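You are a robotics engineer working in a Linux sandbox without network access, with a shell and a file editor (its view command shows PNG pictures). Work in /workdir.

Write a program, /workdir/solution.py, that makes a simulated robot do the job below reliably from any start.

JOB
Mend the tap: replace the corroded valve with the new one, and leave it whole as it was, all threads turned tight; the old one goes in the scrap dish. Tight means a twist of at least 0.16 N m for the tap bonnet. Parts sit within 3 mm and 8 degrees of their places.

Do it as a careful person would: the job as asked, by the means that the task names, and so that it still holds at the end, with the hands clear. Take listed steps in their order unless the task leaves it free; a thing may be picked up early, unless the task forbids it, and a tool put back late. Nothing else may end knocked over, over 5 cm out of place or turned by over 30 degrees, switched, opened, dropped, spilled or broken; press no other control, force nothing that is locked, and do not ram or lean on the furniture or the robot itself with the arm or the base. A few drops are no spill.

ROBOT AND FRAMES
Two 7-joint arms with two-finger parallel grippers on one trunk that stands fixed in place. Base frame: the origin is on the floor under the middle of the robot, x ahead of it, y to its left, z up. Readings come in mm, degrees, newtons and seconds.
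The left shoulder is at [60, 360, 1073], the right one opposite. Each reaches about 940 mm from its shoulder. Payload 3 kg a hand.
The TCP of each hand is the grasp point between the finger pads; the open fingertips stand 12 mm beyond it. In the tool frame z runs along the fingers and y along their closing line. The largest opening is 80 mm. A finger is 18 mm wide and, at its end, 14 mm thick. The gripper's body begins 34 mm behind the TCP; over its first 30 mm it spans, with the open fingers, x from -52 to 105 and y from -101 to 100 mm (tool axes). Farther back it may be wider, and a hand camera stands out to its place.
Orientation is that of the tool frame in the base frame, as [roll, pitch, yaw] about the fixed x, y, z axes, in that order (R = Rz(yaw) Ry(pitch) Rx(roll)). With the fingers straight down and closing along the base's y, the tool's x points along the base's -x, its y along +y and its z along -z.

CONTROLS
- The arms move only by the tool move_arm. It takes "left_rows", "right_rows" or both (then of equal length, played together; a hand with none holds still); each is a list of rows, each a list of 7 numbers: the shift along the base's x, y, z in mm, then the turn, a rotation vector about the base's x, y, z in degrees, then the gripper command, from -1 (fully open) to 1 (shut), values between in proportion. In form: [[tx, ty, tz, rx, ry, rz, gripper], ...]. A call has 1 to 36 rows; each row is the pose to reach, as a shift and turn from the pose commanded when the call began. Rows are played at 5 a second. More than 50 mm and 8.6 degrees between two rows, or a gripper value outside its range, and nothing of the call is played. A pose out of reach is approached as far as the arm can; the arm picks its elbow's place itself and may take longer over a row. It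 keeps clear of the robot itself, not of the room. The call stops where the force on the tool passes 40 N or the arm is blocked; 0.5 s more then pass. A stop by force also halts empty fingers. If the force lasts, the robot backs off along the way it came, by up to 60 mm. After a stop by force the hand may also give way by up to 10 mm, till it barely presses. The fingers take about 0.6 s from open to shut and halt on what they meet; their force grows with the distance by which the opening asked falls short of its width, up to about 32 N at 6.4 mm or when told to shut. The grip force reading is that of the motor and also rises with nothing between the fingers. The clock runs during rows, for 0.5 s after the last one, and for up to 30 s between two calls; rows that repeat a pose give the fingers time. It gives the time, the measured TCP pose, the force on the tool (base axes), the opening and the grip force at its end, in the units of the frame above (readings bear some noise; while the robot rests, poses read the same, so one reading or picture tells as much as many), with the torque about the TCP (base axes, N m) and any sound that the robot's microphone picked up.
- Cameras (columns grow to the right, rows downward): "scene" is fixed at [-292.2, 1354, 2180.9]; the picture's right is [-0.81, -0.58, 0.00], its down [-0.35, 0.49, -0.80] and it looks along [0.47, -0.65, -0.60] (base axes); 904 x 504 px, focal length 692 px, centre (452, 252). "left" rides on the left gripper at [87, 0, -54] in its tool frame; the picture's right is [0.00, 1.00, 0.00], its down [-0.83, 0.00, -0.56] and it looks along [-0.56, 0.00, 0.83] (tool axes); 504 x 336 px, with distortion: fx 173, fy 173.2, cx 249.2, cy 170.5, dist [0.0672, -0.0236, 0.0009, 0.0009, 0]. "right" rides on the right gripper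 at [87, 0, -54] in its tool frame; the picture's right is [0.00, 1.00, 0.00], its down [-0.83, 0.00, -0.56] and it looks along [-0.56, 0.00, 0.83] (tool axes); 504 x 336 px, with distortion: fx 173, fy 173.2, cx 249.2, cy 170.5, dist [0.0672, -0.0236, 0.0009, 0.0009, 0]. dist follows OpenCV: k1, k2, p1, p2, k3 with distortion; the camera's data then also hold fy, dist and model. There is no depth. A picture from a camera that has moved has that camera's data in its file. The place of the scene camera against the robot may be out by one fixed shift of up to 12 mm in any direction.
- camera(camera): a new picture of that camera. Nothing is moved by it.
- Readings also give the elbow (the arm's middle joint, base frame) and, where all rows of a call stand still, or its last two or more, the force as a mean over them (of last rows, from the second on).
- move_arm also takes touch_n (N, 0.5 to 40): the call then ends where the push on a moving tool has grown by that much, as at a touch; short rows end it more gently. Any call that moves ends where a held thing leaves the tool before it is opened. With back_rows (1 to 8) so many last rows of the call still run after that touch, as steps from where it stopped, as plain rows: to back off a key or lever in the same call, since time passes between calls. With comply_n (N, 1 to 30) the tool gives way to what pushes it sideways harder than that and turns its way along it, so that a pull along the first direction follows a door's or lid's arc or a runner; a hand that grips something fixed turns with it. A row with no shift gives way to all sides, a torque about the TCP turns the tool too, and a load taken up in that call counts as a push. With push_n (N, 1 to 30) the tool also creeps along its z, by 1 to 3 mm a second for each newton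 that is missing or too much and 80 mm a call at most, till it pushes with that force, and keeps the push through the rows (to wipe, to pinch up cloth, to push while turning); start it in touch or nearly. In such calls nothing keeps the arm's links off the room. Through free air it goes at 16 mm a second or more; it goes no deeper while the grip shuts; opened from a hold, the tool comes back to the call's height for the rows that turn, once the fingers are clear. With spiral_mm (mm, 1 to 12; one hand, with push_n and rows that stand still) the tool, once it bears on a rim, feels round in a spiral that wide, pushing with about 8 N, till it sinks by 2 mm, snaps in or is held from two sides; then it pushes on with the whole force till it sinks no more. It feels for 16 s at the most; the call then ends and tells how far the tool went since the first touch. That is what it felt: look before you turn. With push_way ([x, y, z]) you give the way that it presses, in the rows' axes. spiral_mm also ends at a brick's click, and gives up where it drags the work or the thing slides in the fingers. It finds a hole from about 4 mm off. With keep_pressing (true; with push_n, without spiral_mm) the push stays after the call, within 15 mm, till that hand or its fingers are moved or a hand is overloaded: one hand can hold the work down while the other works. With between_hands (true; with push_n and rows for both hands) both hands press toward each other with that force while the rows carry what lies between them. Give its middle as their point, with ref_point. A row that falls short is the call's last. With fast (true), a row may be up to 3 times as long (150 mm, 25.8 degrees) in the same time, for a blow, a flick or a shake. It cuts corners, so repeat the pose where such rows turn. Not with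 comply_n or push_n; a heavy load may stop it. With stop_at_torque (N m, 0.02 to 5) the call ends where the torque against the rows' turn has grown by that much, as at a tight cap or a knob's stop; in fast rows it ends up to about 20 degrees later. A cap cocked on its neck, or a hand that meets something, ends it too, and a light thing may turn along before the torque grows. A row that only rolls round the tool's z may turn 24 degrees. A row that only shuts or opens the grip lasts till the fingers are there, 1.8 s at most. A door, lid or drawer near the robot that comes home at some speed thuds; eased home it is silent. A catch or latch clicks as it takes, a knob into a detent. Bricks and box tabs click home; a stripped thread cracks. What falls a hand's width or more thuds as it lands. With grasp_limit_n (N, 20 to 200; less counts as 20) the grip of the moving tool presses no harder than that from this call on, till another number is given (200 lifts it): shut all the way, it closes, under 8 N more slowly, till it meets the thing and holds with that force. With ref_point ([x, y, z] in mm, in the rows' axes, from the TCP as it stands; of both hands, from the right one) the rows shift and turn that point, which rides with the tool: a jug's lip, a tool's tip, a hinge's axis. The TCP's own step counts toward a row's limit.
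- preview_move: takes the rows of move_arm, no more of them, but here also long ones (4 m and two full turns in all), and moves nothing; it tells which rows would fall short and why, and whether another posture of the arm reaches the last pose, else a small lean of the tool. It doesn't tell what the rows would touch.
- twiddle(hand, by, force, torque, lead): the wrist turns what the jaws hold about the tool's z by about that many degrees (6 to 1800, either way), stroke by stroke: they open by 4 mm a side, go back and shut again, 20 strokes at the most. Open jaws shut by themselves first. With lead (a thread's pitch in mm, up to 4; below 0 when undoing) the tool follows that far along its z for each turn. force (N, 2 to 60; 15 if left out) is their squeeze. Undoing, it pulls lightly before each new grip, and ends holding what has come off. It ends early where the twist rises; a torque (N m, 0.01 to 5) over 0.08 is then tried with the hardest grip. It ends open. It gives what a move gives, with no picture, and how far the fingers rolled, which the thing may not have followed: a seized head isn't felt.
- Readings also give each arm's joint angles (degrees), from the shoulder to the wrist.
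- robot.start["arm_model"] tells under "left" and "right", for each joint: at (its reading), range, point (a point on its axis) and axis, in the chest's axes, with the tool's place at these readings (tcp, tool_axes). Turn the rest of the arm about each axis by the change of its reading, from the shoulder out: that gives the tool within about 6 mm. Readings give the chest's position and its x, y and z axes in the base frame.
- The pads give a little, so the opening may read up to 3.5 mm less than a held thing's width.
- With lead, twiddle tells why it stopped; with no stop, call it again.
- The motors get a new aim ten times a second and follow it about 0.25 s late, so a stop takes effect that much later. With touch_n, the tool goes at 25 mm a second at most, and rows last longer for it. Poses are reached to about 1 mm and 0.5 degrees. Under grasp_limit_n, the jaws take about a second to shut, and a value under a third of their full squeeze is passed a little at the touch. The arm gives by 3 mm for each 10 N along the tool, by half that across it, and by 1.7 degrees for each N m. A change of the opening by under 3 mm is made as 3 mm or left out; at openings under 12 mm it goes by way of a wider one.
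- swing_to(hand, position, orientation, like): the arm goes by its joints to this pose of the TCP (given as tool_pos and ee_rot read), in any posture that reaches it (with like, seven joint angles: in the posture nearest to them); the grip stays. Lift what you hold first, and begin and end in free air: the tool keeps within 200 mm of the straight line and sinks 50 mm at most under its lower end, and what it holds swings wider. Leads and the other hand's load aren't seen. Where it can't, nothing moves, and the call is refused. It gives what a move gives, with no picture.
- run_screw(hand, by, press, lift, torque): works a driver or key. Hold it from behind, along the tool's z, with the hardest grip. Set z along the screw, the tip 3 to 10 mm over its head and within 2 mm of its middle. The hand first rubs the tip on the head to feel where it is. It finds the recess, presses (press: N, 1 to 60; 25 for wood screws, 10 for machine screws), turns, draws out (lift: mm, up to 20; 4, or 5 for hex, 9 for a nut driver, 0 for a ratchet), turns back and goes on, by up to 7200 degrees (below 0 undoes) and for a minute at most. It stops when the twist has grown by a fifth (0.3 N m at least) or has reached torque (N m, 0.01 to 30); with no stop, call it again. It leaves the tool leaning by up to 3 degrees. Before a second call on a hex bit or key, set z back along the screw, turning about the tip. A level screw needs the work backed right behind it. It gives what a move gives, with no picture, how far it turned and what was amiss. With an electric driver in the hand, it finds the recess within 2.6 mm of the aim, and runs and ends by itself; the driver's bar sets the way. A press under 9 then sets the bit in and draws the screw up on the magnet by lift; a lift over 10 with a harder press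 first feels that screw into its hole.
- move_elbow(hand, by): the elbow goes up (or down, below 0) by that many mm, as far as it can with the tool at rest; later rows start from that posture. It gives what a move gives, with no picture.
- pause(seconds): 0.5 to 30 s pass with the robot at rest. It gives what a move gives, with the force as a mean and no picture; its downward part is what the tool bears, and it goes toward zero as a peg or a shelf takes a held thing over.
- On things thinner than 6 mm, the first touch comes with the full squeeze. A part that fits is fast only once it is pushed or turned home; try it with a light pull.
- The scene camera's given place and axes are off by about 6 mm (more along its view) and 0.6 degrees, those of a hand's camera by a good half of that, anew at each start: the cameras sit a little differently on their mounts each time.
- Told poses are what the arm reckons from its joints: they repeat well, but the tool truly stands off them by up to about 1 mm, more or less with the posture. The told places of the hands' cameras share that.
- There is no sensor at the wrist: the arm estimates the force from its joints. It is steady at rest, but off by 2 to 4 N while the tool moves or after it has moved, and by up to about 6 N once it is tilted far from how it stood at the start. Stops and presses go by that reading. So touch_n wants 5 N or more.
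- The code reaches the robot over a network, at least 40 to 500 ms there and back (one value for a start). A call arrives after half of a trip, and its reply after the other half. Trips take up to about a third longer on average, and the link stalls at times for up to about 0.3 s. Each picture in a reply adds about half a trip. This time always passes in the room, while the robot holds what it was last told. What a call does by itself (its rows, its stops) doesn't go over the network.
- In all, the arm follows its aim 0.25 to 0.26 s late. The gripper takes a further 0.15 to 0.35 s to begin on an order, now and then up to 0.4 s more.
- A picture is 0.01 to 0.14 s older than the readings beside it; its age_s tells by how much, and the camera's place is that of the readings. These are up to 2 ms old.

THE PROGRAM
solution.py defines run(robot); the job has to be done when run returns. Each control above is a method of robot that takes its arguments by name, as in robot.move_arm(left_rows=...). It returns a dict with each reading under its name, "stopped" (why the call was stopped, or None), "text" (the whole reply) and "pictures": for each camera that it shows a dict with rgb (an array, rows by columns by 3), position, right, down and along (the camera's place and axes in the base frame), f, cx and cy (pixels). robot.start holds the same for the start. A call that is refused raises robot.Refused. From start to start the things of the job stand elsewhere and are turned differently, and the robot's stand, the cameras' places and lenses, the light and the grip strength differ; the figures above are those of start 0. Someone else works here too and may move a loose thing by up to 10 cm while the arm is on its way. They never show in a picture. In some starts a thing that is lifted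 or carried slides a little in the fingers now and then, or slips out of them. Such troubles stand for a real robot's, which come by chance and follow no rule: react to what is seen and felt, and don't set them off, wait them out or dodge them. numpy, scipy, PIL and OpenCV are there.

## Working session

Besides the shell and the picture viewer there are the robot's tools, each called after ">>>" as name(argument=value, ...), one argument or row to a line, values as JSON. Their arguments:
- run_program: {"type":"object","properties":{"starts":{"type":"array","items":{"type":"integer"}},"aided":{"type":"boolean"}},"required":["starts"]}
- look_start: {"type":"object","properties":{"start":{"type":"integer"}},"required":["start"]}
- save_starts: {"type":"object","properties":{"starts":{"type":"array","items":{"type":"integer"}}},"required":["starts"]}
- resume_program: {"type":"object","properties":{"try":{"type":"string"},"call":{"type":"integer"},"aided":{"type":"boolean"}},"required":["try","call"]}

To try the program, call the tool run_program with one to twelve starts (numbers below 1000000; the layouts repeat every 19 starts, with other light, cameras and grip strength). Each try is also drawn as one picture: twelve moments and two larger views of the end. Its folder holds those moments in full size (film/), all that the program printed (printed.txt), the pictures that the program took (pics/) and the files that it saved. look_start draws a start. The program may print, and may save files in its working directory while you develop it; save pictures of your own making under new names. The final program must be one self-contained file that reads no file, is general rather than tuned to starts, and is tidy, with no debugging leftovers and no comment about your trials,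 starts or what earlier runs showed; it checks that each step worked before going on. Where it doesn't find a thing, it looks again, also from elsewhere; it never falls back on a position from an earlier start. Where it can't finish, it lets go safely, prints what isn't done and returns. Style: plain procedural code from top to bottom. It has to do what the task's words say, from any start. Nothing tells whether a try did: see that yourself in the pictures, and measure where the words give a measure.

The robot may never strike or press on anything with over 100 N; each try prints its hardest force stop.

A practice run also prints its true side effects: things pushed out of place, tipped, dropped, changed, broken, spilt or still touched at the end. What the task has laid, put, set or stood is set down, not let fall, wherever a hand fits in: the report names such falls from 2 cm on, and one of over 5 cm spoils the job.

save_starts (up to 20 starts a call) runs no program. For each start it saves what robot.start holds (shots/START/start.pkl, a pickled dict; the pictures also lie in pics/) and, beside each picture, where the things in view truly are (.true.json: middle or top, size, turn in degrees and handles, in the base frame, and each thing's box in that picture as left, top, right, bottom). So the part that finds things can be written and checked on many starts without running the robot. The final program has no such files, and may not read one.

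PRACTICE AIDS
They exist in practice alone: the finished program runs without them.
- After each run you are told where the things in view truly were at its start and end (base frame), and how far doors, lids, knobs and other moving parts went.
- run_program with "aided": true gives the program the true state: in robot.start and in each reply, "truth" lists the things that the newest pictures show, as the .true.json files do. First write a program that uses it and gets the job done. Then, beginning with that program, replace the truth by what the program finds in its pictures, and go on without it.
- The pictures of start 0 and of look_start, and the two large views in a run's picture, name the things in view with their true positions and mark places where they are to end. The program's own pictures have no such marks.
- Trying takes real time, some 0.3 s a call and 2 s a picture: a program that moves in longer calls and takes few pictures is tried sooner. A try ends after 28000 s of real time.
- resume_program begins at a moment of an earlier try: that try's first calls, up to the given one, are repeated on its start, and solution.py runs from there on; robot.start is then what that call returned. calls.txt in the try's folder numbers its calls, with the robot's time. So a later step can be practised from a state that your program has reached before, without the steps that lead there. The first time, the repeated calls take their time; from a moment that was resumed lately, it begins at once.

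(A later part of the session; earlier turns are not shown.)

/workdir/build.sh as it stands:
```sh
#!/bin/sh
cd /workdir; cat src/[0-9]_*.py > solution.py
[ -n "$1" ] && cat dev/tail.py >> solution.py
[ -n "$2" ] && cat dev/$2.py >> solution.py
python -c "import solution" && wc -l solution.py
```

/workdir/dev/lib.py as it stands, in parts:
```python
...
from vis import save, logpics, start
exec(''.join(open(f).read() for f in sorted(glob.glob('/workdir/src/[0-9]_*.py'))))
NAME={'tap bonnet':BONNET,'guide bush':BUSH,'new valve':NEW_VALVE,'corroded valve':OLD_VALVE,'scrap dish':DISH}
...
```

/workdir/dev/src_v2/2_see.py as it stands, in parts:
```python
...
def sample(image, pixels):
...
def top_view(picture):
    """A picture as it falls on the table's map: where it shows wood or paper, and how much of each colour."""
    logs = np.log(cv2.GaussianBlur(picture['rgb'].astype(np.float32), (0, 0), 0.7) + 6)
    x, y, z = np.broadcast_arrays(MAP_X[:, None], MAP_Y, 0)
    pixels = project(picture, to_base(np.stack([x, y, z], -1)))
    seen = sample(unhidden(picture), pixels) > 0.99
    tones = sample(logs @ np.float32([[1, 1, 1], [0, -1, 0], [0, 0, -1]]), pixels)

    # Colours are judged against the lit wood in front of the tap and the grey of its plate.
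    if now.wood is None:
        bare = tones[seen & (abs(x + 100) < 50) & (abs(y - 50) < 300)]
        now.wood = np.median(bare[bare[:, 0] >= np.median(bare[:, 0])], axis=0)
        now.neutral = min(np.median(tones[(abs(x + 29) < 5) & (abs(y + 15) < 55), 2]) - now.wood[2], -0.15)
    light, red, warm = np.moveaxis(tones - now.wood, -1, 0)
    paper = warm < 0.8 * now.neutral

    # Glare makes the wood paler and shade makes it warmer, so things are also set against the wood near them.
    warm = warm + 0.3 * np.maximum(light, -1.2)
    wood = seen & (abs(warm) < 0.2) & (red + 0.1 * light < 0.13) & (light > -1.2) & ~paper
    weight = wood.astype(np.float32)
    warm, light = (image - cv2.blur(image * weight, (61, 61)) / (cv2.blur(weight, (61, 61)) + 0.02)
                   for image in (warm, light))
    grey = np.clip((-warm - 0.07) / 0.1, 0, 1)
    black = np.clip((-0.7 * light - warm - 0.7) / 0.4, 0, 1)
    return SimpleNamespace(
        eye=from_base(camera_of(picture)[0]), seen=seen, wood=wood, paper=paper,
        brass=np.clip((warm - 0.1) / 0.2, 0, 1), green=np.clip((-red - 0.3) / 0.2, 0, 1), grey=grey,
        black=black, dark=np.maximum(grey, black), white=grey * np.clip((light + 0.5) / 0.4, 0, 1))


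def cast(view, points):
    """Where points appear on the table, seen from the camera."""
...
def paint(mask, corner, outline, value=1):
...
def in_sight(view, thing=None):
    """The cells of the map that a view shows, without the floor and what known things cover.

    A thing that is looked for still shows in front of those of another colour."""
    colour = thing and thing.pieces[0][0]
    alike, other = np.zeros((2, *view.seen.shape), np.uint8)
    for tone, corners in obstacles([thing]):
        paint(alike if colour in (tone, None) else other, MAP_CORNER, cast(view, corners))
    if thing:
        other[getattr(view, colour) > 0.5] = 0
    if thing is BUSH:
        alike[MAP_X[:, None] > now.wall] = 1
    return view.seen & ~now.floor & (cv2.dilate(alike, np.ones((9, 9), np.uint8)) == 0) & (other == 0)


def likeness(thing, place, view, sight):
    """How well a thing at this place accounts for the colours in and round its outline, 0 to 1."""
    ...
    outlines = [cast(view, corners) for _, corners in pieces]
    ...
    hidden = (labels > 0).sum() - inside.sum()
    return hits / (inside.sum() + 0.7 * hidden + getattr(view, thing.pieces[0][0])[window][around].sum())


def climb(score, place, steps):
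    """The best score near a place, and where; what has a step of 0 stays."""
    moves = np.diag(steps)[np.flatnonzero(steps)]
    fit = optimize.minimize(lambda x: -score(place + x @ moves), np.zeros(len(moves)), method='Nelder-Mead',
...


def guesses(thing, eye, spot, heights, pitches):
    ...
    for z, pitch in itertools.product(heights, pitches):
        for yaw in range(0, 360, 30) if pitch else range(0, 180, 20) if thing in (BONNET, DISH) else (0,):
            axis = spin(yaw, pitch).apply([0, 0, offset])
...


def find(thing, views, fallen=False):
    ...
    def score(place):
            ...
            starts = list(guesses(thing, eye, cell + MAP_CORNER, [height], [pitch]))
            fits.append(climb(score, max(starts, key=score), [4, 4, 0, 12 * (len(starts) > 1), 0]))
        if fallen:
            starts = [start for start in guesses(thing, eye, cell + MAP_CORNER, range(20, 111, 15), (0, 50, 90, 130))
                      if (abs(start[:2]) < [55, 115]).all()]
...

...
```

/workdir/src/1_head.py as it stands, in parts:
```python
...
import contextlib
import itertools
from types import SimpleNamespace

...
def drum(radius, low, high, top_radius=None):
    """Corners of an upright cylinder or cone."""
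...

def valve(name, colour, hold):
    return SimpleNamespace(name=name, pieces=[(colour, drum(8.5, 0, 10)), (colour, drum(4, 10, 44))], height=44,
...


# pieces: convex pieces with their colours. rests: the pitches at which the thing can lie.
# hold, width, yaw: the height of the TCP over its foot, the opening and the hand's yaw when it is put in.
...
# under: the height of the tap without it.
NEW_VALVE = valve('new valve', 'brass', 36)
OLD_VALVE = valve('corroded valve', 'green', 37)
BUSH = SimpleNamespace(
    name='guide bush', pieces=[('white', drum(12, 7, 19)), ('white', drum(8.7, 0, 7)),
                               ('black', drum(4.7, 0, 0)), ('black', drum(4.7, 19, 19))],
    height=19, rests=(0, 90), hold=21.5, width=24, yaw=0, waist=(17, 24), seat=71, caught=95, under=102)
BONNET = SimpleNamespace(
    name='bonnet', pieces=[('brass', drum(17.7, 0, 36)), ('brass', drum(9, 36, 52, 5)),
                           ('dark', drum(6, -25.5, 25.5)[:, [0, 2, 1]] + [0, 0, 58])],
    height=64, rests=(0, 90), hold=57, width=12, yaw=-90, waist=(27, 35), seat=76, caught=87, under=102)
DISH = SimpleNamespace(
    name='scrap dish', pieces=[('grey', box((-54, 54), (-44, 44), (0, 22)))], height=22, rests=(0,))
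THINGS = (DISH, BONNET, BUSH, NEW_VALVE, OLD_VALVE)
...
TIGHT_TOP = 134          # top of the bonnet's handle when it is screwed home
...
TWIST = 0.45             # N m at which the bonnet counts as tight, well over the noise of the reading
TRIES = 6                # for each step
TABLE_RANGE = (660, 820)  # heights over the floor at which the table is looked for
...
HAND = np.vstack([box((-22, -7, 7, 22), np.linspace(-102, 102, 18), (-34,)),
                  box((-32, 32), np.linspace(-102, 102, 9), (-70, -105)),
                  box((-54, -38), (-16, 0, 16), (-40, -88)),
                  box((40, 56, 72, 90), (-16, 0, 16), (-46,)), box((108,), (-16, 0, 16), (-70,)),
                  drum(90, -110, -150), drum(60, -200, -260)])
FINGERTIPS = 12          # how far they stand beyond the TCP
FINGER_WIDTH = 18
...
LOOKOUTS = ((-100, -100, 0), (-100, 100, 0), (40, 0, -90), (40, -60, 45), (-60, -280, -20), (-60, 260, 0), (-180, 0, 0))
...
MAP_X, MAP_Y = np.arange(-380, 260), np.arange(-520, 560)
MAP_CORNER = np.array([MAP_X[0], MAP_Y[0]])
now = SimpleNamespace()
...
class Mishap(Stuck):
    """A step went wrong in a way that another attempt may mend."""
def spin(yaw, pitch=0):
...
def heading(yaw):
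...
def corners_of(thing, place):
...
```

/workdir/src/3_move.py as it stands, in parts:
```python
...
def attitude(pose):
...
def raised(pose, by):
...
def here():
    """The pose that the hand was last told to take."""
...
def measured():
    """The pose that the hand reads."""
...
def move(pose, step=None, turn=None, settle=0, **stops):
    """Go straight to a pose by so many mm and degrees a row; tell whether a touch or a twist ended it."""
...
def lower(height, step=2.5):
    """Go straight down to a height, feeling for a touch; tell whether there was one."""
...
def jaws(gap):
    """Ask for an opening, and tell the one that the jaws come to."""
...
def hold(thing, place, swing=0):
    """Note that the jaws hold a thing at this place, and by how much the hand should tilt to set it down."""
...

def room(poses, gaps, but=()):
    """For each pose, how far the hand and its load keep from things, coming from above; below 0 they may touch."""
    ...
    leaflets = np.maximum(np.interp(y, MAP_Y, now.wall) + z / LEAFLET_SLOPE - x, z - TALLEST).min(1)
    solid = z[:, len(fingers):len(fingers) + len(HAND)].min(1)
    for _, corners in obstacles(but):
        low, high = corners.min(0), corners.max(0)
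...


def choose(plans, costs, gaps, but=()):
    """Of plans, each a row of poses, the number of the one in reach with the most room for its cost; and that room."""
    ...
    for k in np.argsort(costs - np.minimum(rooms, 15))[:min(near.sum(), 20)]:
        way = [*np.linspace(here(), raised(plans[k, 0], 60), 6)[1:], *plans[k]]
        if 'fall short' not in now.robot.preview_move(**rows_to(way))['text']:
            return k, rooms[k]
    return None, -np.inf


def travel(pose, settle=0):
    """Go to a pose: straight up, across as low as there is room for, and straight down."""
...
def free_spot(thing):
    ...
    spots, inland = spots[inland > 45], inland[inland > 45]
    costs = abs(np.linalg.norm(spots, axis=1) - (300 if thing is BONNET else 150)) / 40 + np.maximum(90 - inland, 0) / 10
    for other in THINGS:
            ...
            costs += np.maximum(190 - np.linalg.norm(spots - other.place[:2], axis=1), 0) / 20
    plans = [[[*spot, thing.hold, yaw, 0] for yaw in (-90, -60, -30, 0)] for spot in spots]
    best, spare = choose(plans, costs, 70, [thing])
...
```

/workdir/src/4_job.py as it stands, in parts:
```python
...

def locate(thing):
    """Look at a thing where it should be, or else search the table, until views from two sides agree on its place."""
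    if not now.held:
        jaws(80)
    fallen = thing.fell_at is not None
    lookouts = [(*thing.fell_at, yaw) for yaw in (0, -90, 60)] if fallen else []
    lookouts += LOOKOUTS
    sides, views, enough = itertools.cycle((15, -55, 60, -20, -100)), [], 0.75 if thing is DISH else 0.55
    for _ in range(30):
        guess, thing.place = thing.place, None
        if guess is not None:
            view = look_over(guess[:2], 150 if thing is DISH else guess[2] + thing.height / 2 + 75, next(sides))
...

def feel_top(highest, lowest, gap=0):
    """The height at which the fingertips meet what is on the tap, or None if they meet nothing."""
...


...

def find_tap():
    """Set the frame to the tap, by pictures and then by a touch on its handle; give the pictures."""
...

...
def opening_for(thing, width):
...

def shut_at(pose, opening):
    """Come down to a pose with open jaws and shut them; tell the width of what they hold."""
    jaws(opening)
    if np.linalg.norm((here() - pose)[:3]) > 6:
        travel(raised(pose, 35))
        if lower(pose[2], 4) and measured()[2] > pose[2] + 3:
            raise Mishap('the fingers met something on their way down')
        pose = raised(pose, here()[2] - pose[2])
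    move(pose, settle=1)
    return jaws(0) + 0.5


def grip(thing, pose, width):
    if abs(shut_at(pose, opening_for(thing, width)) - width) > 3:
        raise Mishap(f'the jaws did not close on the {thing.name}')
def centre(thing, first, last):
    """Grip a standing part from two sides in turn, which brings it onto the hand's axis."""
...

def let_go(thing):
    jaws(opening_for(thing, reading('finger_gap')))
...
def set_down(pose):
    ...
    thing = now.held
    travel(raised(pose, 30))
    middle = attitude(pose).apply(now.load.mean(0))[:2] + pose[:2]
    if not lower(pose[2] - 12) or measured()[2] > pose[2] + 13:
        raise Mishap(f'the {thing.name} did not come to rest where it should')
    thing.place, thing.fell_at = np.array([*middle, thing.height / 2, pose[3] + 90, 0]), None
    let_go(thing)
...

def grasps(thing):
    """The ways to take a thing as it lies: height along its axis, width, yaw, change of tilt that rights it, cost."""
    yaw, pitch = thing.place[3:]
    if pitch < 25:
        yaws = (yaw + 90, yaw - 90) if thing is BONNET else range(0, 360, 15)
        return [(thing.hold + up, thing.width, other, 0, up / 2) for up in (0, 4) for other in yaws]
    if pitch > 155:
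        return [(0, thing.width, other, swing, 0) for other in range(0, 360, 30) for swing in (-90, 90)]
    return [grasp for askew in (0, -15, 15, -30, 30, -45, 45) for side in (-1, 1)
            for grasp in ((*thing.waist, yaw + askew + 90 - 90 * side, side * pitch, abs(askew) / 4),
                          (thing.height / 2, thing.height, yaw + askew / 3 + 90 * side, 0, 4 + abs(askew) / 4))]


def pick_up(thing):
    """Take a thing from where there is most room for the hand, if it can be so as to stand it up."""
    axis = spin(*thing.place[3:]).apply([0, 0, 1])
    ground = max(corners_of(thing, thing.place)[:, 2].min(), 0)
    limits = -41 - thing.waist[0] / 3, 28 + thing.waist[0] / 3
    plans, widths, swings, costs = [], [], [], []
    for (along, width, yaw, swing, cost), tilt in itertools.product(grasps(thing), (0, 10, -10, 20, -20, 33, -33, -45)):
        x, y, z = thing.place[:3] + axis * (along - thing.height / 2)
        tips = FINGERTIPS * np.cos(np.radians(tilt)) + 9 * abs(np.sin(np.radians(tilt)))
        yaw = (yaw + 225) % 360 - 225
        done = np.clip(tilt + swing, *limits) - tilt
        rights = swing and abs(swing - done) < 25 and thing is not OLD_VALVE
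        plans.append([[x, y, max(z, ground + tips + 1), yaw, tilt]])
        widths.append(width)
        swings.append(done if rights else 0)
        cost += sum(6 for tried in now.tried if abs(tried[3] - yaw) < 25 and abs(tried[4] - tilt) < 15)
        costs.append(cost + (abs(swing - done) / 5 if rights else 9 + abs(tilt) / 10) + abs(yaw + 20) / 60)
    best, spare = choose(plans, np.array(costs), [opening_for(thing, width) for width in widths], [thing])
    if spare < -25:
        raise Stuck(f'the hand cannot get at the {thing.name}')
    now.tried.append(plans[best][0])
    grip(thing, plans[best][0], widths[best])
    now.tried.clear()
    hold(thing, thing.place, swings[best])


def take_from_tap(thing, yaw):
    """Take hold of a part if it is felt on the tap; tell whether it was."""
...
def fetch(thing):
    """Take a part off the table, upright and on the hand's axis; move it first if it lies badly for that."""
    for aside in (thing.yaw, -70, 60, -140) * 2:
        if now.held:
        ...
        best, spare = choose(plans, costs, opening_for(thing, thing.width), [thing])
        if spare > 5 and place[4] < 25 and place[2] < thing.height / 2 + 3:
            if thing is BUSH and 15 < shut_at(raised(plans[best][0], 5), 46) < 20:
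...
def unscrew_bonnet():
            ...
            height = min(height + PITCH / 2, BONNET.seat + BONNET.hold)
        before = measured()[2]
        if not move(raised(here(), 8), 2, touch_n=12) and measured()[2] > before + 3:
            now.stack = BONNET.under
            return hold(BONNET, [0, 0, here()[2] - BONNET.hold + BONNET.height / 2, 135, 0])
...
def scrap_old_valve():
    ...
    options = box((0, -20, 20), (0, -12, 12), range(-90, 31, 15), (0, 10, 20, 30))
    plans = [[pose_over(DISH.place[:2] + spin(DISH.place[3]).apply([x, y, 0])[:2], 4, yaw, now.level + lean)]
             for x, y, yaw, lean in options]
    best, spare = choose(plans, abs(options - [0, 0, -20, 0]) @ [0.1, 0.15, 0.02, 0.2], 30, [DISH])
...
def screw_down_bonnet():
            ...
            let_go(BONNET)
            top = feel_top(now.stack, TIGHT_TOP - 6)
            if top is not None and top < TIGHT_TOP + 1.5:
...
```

View /workdir/pics/a.png

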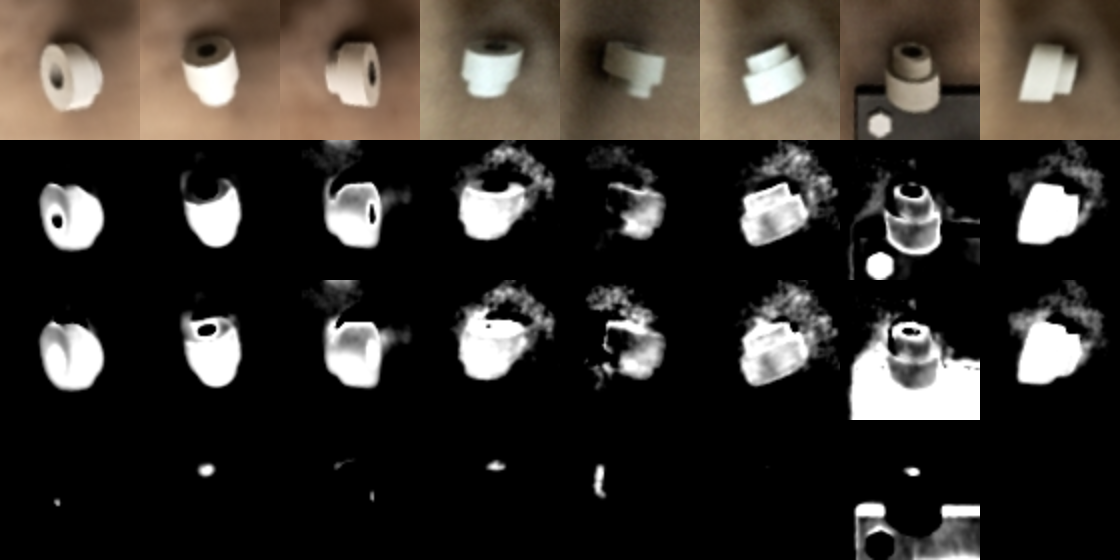

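```bash
cd /workdir && cat > dev/ed.py <<'E'
def sub(p,a,b):
    s=open(p).read(); assert s.count(a)==1,(p,a,s.count(a)); open(p,'w').write(s.replace(a,b))
def cut(p,a,b,new):
    s=open(p).read(); i=s.index(a); j=s.index(b,i) if b else len(s); open(p,'w').write(s[:i]+new+s[j:])
H,S,M,J=['/workdir/src/'+n for n in('1_head.py','2_see.py','3_move.py','4_job.py')]
E
cd dev && python - <<'E'
from ed import *
cut(H,"def valve(","# pieces: convex",'''def valve(name, colour, washer, hold):
    return SimpleNamespace(
        name=name, pieces=[(colour, drum(8.5, 6, 10)), (colour, drum(4, 10, 44)), (washer, drum(8.3, 0, 6))],
        height=44, rests=(0, 97), hold=hold, width=8, yaw=0, waist=(33, 8), seat=58, caught=73, under=78)


''')
sub(H,"valve('new valve', 'brass', 36)","valve('new valve', 'brass', 'brass', 36)")
sub(H,"valve('corroded valve', 'green', 37)","valve('corroded valve', 'green', 'dark', 37)")
sub(H,"rests=(0, 90), hold=21.5, width=24, yaw=0, waist=(17, 24)","rests=(0, 65, 90, 180), hold=21.5, width=24, yaw=0, waist=(13, 24)")
sub(H,"('brass', drum(9, 36, 52, 5)),","('brass', drum(9, 36, 52, 5)), ('black', drum(13, 0, 0)),")
sub(H,"rests=(0, 90), hold=57, width=12, yaw=-90, waist=(27, 35)","rests=(0, 90, 113), hold=57, width=12, yaw=-90, waist=(30, 35)")
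sub(S,"for yaw in range(0, 360, 30) if pitch else","for yaw in range(0, 360, 30) if pitch % 180 else")
sub(S,"""    tones = sample(logs @ np.float32([[1, 1, 1], [0, -1, 0], [0, 0, -1]]), pixels)
""","""    tones = sample(logs @ np.float32([[1, 1, 1], [0, -1, 0], [0, 0, -1]]), pixels)
    edge = sample(np.hypot(*np.gradient(logs[..., 1])), pixels)
""")
sub(S,"seen=seen, wood=wood, paper=paper,","seen=seen, wood=wood, paper=paper, edge=edge / (edge + float(os.environ.get('G', .08))),")
sub(S,"""    return hits / (inside.sum() + 0.7 * hidden + getattr(view, thing.pieces[0][0])[window][around].sum())
""","""    colours = hits / (inside.sum() + 0.7 * hidden + getattr(view, thing.pieces[0][0])[window][around].sum())
    lines = cv2.morphologyEx(labels, cv2.MORPH_GRADIENT, np.uint8([[0, 1, 0], [1, 1, 1], [0, 1, 0]])) > 0
    W = float(os.environ.get('W', 1))
    return colours * (view.edge[window][lines].mean() / .6) ** W
""")
sub(H,"import itertools\n","import itertools, os\n")
E
for W in 0 1 2; do echo W $W; W=$W python t2.py '' ; done
```

```text
W 0
24 0 33 guide  q0.74 e2.1 h63 pitch 65 true [-93 150  10  66]
24 0 43 guide  q0.81 e2.4 h3 pitch 65 true [-103  140   10   90]
24 1 50 tap bo q0.60 e23.4 h1 pitch 90 true [  4 248  18 113]
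24 2 31 guide  q0.70 e2.1 h59 pitch 65 true [-98 151  10  66]
24 2 37 guide  q0.69 e2.1 h18 pitch 65 true [-101  139   10   90]
24 4 37 guide  q0.73 e1.7 h42 pitch 65 true [-143  -70   10   66]
24 6 11 corrod q0.61 e6.0 h40 pitch 141 true [-16 -90  14 101]
24 7 20 new va q0.85 e1.4 h43 pitch 97 true [-72 -39   7  97]
24 7 22 new va q0.82 e1.7 h38 pitch 97 true [-133  -64    7   97]
24 7 35 guide  q0.66 e2.2 h61 pitch 65 true [-95 139  11  90]
24 7 39 guide  q0.51 e3.0 h72 pitch 65 true [-98 140  11  90]
24 7 48 guide  q0.63 e2.8 h81 pitch 65 true [-99 136  11  90]
24 7 52 guide  q0.69 e2.8 h77 pitch 90 true [-100  130   11   90]
24 7 60 guide  q0.60 e2.3 h70 pitch 65 true [-101  140   11   90]
24 7 64 guide  q0.69 e1.8 h83 pitch 65 true [-99 137  11  90]
43 q min/med 0.51 0.74 mean e,h,dp,t [ 2.41 20.52  5.6   0.48]
W 1
24 0 33 guide  q0.66 e2.2 h64 pitch 65 true [-93 150  10  66]
24 0 39 guide  q0.63 e4.6 h34 pitch 90 true [-100  140   10   90]
24 1 50 tap bo q0.47 e16.3 h7 pitch 90 true [  4 248  18 113]
24 2 31 guide  q0.68 e2.3 h59 pitch 65 true [-98 151  10  66]
24 2 37 guide  q0.68 e2.2 h19 pitch 65 true [-101  139   10   90]
24 4 37 guide  q0.88 e1.8 h43 pitch 65 true [-143  -70   10   66]
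24 6 11 corrod q0.60 e9.6 h13 pitch 97 true [-16 -90  14 101]
24 7 20 new va q0.89 e1.3 h43 pitch 97 true [-72 -39   7  97]
24 7 22 new va q0.89 e1.5 h38 pitch 97 true [-133  -64    7   97]
24 7 35 guide  q0.65 e2.1 h61 pitch 65 true [-95 139  11  90]
24 7 39 guide  q0.48 e2.8 h57 pitch 65 true [-98 140  11  90]
24 7 48 guide  q0.61 e2.3 h63 pitch 65 true [-99 136  11  90]
24 7 50 guide  q0.58 e4.4 h13 pitch 90 true [-96 139  11  90]
24 7 52 guide  q0.69 e3.4 h75 pitch 90 true [-100  130   11   90]
24 7 60 guide  q0.56 e2.0 h67 pitch 65 true [-101  140   11   90]
24 7 62 guide  q0.68 e2.6 h52 pitch 65 true [-93 146  11  90]
24 7 64 guide  q0.67 e1.9 h59 pitch 65 true [-99 137  11  90]
43 q min/med 0.47 0.85 mean e,h,dp,t [ 2.39 20.71  4.77  0.49]
W 2
24 0 33 guide  q0.60 e3.4 h72 pitch 90 true [-93 150  10  66]
24 0 39 guide  q0.60 e5.0 h34 pitch 90 true [-100  140   10   90]
24 0 41 guide  q0.55 e5.8 h7 pitch 90 true [-98 141  10  90]
24 1 50 tap bo q0.41 e15.2 h6 pitch 90 true [  4 248  18 113]
24 2 31 guide  q0.68 e2.1 h68 pitch 65 true [-98 151  10  66]
24 2 37 guide  q0.70 e3.9 h33 pitch 90 true [-101  139   10   90]
24 2 41 guide  q0.69 e3.0 h20 pitch 65 true [-101  141   10   90]
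24 4 37 guide  q1.05 e1.8 h44 pitch 65 true [-143  -70   10   66]
24 6 11 corrod q0.67 e2.5 h28 pitch 37 true [-16 -90  14 101]
24 7 20 new va q0.93 e1.4 h43 pitch 97 true [-72 -39   7  97]
24 7 22 new va q0.97 e1.8 h39 pitch 97 true [-133  -64    7   97]
24 7 35 guide  q0.64 e4.0 h76 pitch 90 true [-95 139  11  90]
24 7 39 guide  q0.44 e3.0 h81 pitch 90 true [-98 140  11  90]
24 7 46 guide  q0.65 e2.1 h29 pitch 65 true [-97 141  11  90]
24 7 48 guide  q0.61 e2.0 h65 pitch 65 true [-99 136  11  90]
24 7 60 guide  q0.55 e2.7 h67 pitch 65 true [-101  140   11   90]
24 7 62 guide  q0.65 e3.3 h5 pitch 65 true [-93 146  11  90]
24 7 64 guide  q0.65 e2.0 h55 pitch 65 true [-99 137  11  90]
43 q min/med 0.41 0.95 mean e,h,dp,t [ 2.35 20.62  6.11  0.49]
```

```bash
cd /workdir/dev && W=0 python t2.py '' >/dev/null
```

```text
(no output)
```

View /workdir/pics/a.png

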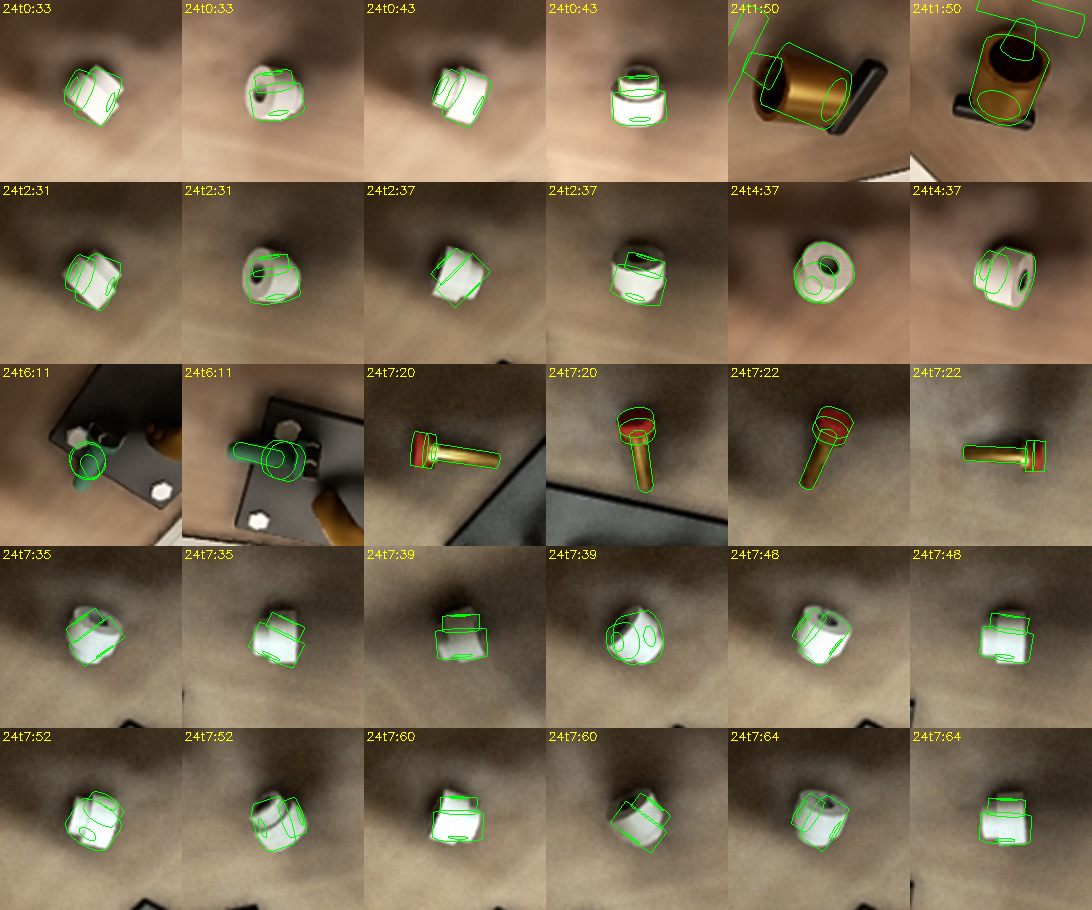

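```bash
cd /workdir/dev && python - <<'E'
from ed import *
sub(H,"import itertools, os\n","import itertools\n")
sub(H,"rests=(0, 65, 90, 180)","rests=(0, 90)")
sub(H,"TRIES = 6 ","TRIES = 10")
sub(S,"""    edge = sample(np.hypot(*np.gradient(logs[..., 1])), pixels)
""","")
sub(S," edge=edge / (edge + float(os.environ.get('G', .08))),","")
cut(S,"    colours = hits /","\n\ndef climb","""    return hits / (inside.sum() + 0.7 * hidden + getattr(view, thing.pieces[0][0])[window][around].sum())
""")
sub(S,"if pitch % 180 else","if pitch else")
sub(S,"""            fits.append(climb(score, max(starts, key=score), [4, 4, 0, 12 * (len(starts) > 1), 0]))
""","""            best = np.argmax([score(start) for start in starts])
            for start in starts[best % 3::3] if pitch else [starts[best]]:
                fits.append(climb(score, start, [4, 4, 0, 12 * (len(starts) > 1), 0]))
""")
sub(S,"range(20, 111, 15)","range(15, 111, 15)")
sub(S,"""    if thing is BUSH:
        alike[MAP_X[:, None] > now.wall] = 1
""","""    if thing is BUSH:
        alike[MAP_X[:, None] > now.wall] = 1
        if DISH.place is not None:
            paint(alike, MAP_CORNER, cast(view, corners_of(DISH, DISH.place)))
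""")

sub(M,"""    solid = z[:, len(fingers):len(fingers) + len(HAND)].min(1)
""","""    over_table = z[:, len(fingers):len(fingers) + len(HAND)].min(1)
    solid = np.where(over_table < 0, over_table, np.inf)
""")
sub(M,"""        way = [*np.linspace(here(), raised(plans[k, 0], 60), 6)[1:], *plans[k]]
""","""        way = [*np.linspace(here(), raised(plans[k, 0], 60), 6)[1:], *plans[k]]
        way = list(itertools.takewhile(lambda pose: abs(pose[3] - here()[3]) < 165, way))
""")
sub(M,"def room(poses","""def tilt_range(height):
    \"\"\"How far the hand can tilt either way with the TCP this high over the table.\"\"\"
    return -35 - 0.75 * height, 24 + 0.55 * height


def room(poses""")
cut(M,"    costs = abs(np.linalg.norm(spots","    plans = [[[*spot, thing.hold","""    costs = np.linalg.norm(spots, axis=1) / 60 + np.maximum(130 - inland, 0) / 15
    others = [other.place[:2] for other in THINGS if other is not thing and other.place is not None]
    for spot in others + [(0, -60), (0, 60)]:
        costs += np.maximum((220 if thing is BONNET else 170) - np.linalg.norm(spots - spot, axis=1), 0) / 20
""")

cut(J,"def locate(thing)","    for _ in range(30):","""def locate(thing):
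    \"\"\"Look at a thing where it should be, or else search the table, until views from two sides agree on its place.\"\"\"
    if not now.held:
        jaws(80)
    fallen = thing.fell_at is not None
    last = thing.fell_at if thing.place is None else thing.place[:2]
    lookouts = [(*last, yaw) for yaw in (-90, 0, 60)] if last is not None else []
    lookouts += LOOKOUTS
    sides = itertools.cycle(np.roll((15, -55, 60, -20, -100), -len(now.tried)))
    views, enough = [], 0.75 if thing is DISH else 0.55
""")
cut(J,"def feel_top(","def find_tap","""def feel_top(pose, highest, lowest, gap=0):
    \"\"\"The height at which the fingertips meet what is under a pose, or None if they meet nothing.\"\"\"
    travel(raised(pose, highest + FINGERTIPS + 5 - pose[2]))
    jaws(gap)
    touched = lower(lowest + FINGERTIPS)
    top = measured()[2] - FINGERTIPS
    move(raised(here(), 8))
    return top if touched else None


def over_seat(thing):
    \"\"\"How far a part stands over its seat on the tap, or None if it isn't there.\"\"\"
    top = thing.seat + thing.height
    felt = feel_top(np.zeros(5), top + (12 if thing is BONNET else 22), top - 6, 14 if thing is BUSH else 0)
    return None if felt is None else felt - top


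""")
sub(J,"feel_top(now.stack, TIGHT_TOP - 6)","feel_top(np.zeros(5), now.stack, TIGHT_TOP - 6)")
cut(J,"def shut_at(","def grip(","""def shut_at(pose, opening):
    \"\"\"Come down to a pose with open jaws and shut them; tell the width of what they hold.\"\"\"
    jaws(opening)
    if np.linalg.norm((here() - pose)[:3]) > 6:
        travel(raised(pose, 35))
        if lower(pose[2], 4):
            if measured()[2] > pose[2] + 12:
                raise Mishap('the fingers met something on their way down')
            pose = raised(pose, max(measured()[2] + 1.5 - pose[2], 0))
    move(pose, settle=1)
    return jaws(0) + 0.5


""")
sub(J,"""    if not lower(pose[2] - 12) or measured()[2] > pose[2] + 13:
        raise Mishap(f'the {thing.name} did not come to rest where it should')
""","""    if not lower(pose[2] - 25):
        raise Mishap(f'the {thing.name} did not come to rest')
""")
sub(J,"    travel(raised(pose, 30))\n    middle","    travel(raised(pose, 35))\n    middle")
cut(J,"def grasps(thing)","def take_from_tap","""def grasps(thing):
    \"\"\"The ways to take a thing as it lies: place on its axis, width, yaw, change of tilt that rights it, cost.\"\"\"
    yaw, pitch = thing.place[3:]
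    if pitch < 25:
        yaws = (yaw + 90, yaw - 90) if thing is BONNET else range(0, 360, 15)
        return [(thing.hold + up - 9, thing.width, other, 0, up / 2) for up in (0, 3, 7) for other in yaws]
    if pitch > 155:
        return [(*thing.waist, other, swing, 0) for other in range(0, 360, 30) for swing in (-90, 90)]
    return [grasp for askew in (0, -15, 15, -30, 30, -45, 45) for side in (-1, 1)
            for grasp in ((*thing.waist, yaw + askew + 90 - 90 * side, side * pitch, abs(askew) / 3),
                          (thing.height / 2, thing.height, yaw + askew / 3 + 90 * side, 0, 4 + abs(askew) / 3))]


def pick_up(thing):
    \"\"\"Take a thing from where there is room for the hand, if it can be so as to stand it up.\"\"\"
    axis = spin(*thing.place[3:]).apply([0, 0, 1])
    ground = max(corners_of(thing, thing.place)[:, 2].min(), 0)
    plans, widths, swings, costs = [], [], [], []
    for (along, width, yaw, swing, cost), tilt in itertools.product(grasps(thing), (0, 10, -10, 20, -20, 40, -35, -55)):
        point = thing.place[:3] + axis * (along - thing.height / 2)
        yaw, tilt = (yaw + 225) % 360 - 225, np.clip(tilt, *tilt_range(max(point[2] + 3, 15)))
        fingers = attitude([0, 0, 0, yaw, tilt]).apply([0, 0, 1])
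        tips = -FINGERTIPS * fingers[2] + FINGER_WIDTH / 2 * np.hypot(*fingers[:2])
        x, y, z = point - 6 * fingers
        done = np.clip(tilt + swing, *tilt_range(along + 2)) - tilt
        rights = swing and abs(swing - done) < 22 and thing is not OLD_VALVE
        cost += sum(6 for tried in now.tried if abs(tried[3] - yaw) < 25 and abs(tried[4] - tilt) < 15)
        plans.append([[x, y, max(z, ground + tips + 1), yaw, tilt]])
        widths.append(width)
        swings.append(done if rights else 0)
        costs.append(cost + (abs(swing - done) / 10 if rights else 14 + abs(tilt) / 10) + abs(yaw + 20) / 60)
    best, spare = choose(plans, np.array(costs), [opening_for(thing, width) for width in widths], [thing])
    now.tried.append(here() if best is None else plans[best][0])
    if spare < -40:
        raise Mishap(f'the hand cannot get at the {thing.name}')
    width = shut_at(plans[best][0], opening_for(thing, widths[best]))
    if width < 4:
        raise Mishap(f'the jaws did not close on the {thing.name}')
    hold(thing, thing.place, swings[best] if abs(width - widths[best]) < 3 else 0)
    if not comes_loose():
        thing.fell_at = here()[:2]
        let_go(thing)
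        raise Mishap(f'the {thing.name} does not come loose')
    now.tried.clear()


def feel_bush(first, last):
    \"\"\"Tell by touch how the bush stands or lies, which pictures hardly show; False if that stays unclear.\"\"\"
    top = feel_top(first, 28, BUSH.height - 6)
    if top is None:
        raise Mishap('the guide bush is not felt where it is seen')
    if top < BUSH.height + 2.5:
        BUSH.place[4] = 180 * (shut_at(raised(first, 5), 46) < 20)
        return True

    # Lying, it is narrowest from end to end; and of its two ends, the thin one is the foot.
    poses = [raised(pose, -5) for pose in (first, last)]
    widths = [shut_at(pose, 50) for pose in poses]
    if min(widths) > 21 or not 21 < max(widths) < 24.5:
        return False
    across = poses[np.argmax(widths)]
    foot_ahead = shut_at(across + [*14 * heading(across[3]), 0, 0, 0], 46) < 20
    BUSH.place[2:] = BUSH.width / 2, across[3] + 180 * foot_ahead, 90
    return True


""")
sub(J,"def let_go(thing):","""def comes_loose():
    \"\"\"Whether what the jaws hold follows a light pull.\"\"\"
    before = measured()[2]
    return not move(raised(here(), 8), 2, touch_n=12) and measured()[2] > before + 3


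def let_go(thing):""")
sub(J,"""        before = measured()[2]
        if not move(raised(here(), 8), 2, touch_n=12) and measured()[2] > before + 3:
""","""        if comes_loose():
""")
sub(J,"(thing.yaw, -70, 60, -140) * 2","(thing.yaw, -60, 30, -120) * 3")
cut(J,"        if spare > 5 and place[4] < 25","        pick_up(thing)\n    raise Stuck","""        free = spare > 5 and corners_of(thing, place)[:, 2].min() < 3
        if thing is BUSH:
            place[4] = 0
            free = free and feel_bush(plans[best][0], plans[best][-1])
        if free and place[4] < 25:
            centre(thing, plans[best][0], plans[best][-1])
            return hold(thing, place)
""")
sub(J,"yaw, now.level + lean)]\n             for x, y, yaw, lean in options]","yaw, tilt)]\n             for x, y, yaw, tilt in options]")
E
cd .. && ./build.sh dev stress && cd dev && python t2.py ''| grep -v guide
```

```text
1179 solution.py
24 6 11 corrod q0.62 e6.9 h32 pitch 134 true [-16 -90  14 101]
24 7 20 new va q0.85 e1.4 h43 pitch 97 true [-72 -39   7  97]
24 7 22 new va q0.82 e1.7 h38 pitch 97 true [-133  -64    7   97]
43 q min/med 0.54 0.74 mean e,h,dp,t [ 1.72  6.9  31.74  0.56]
```

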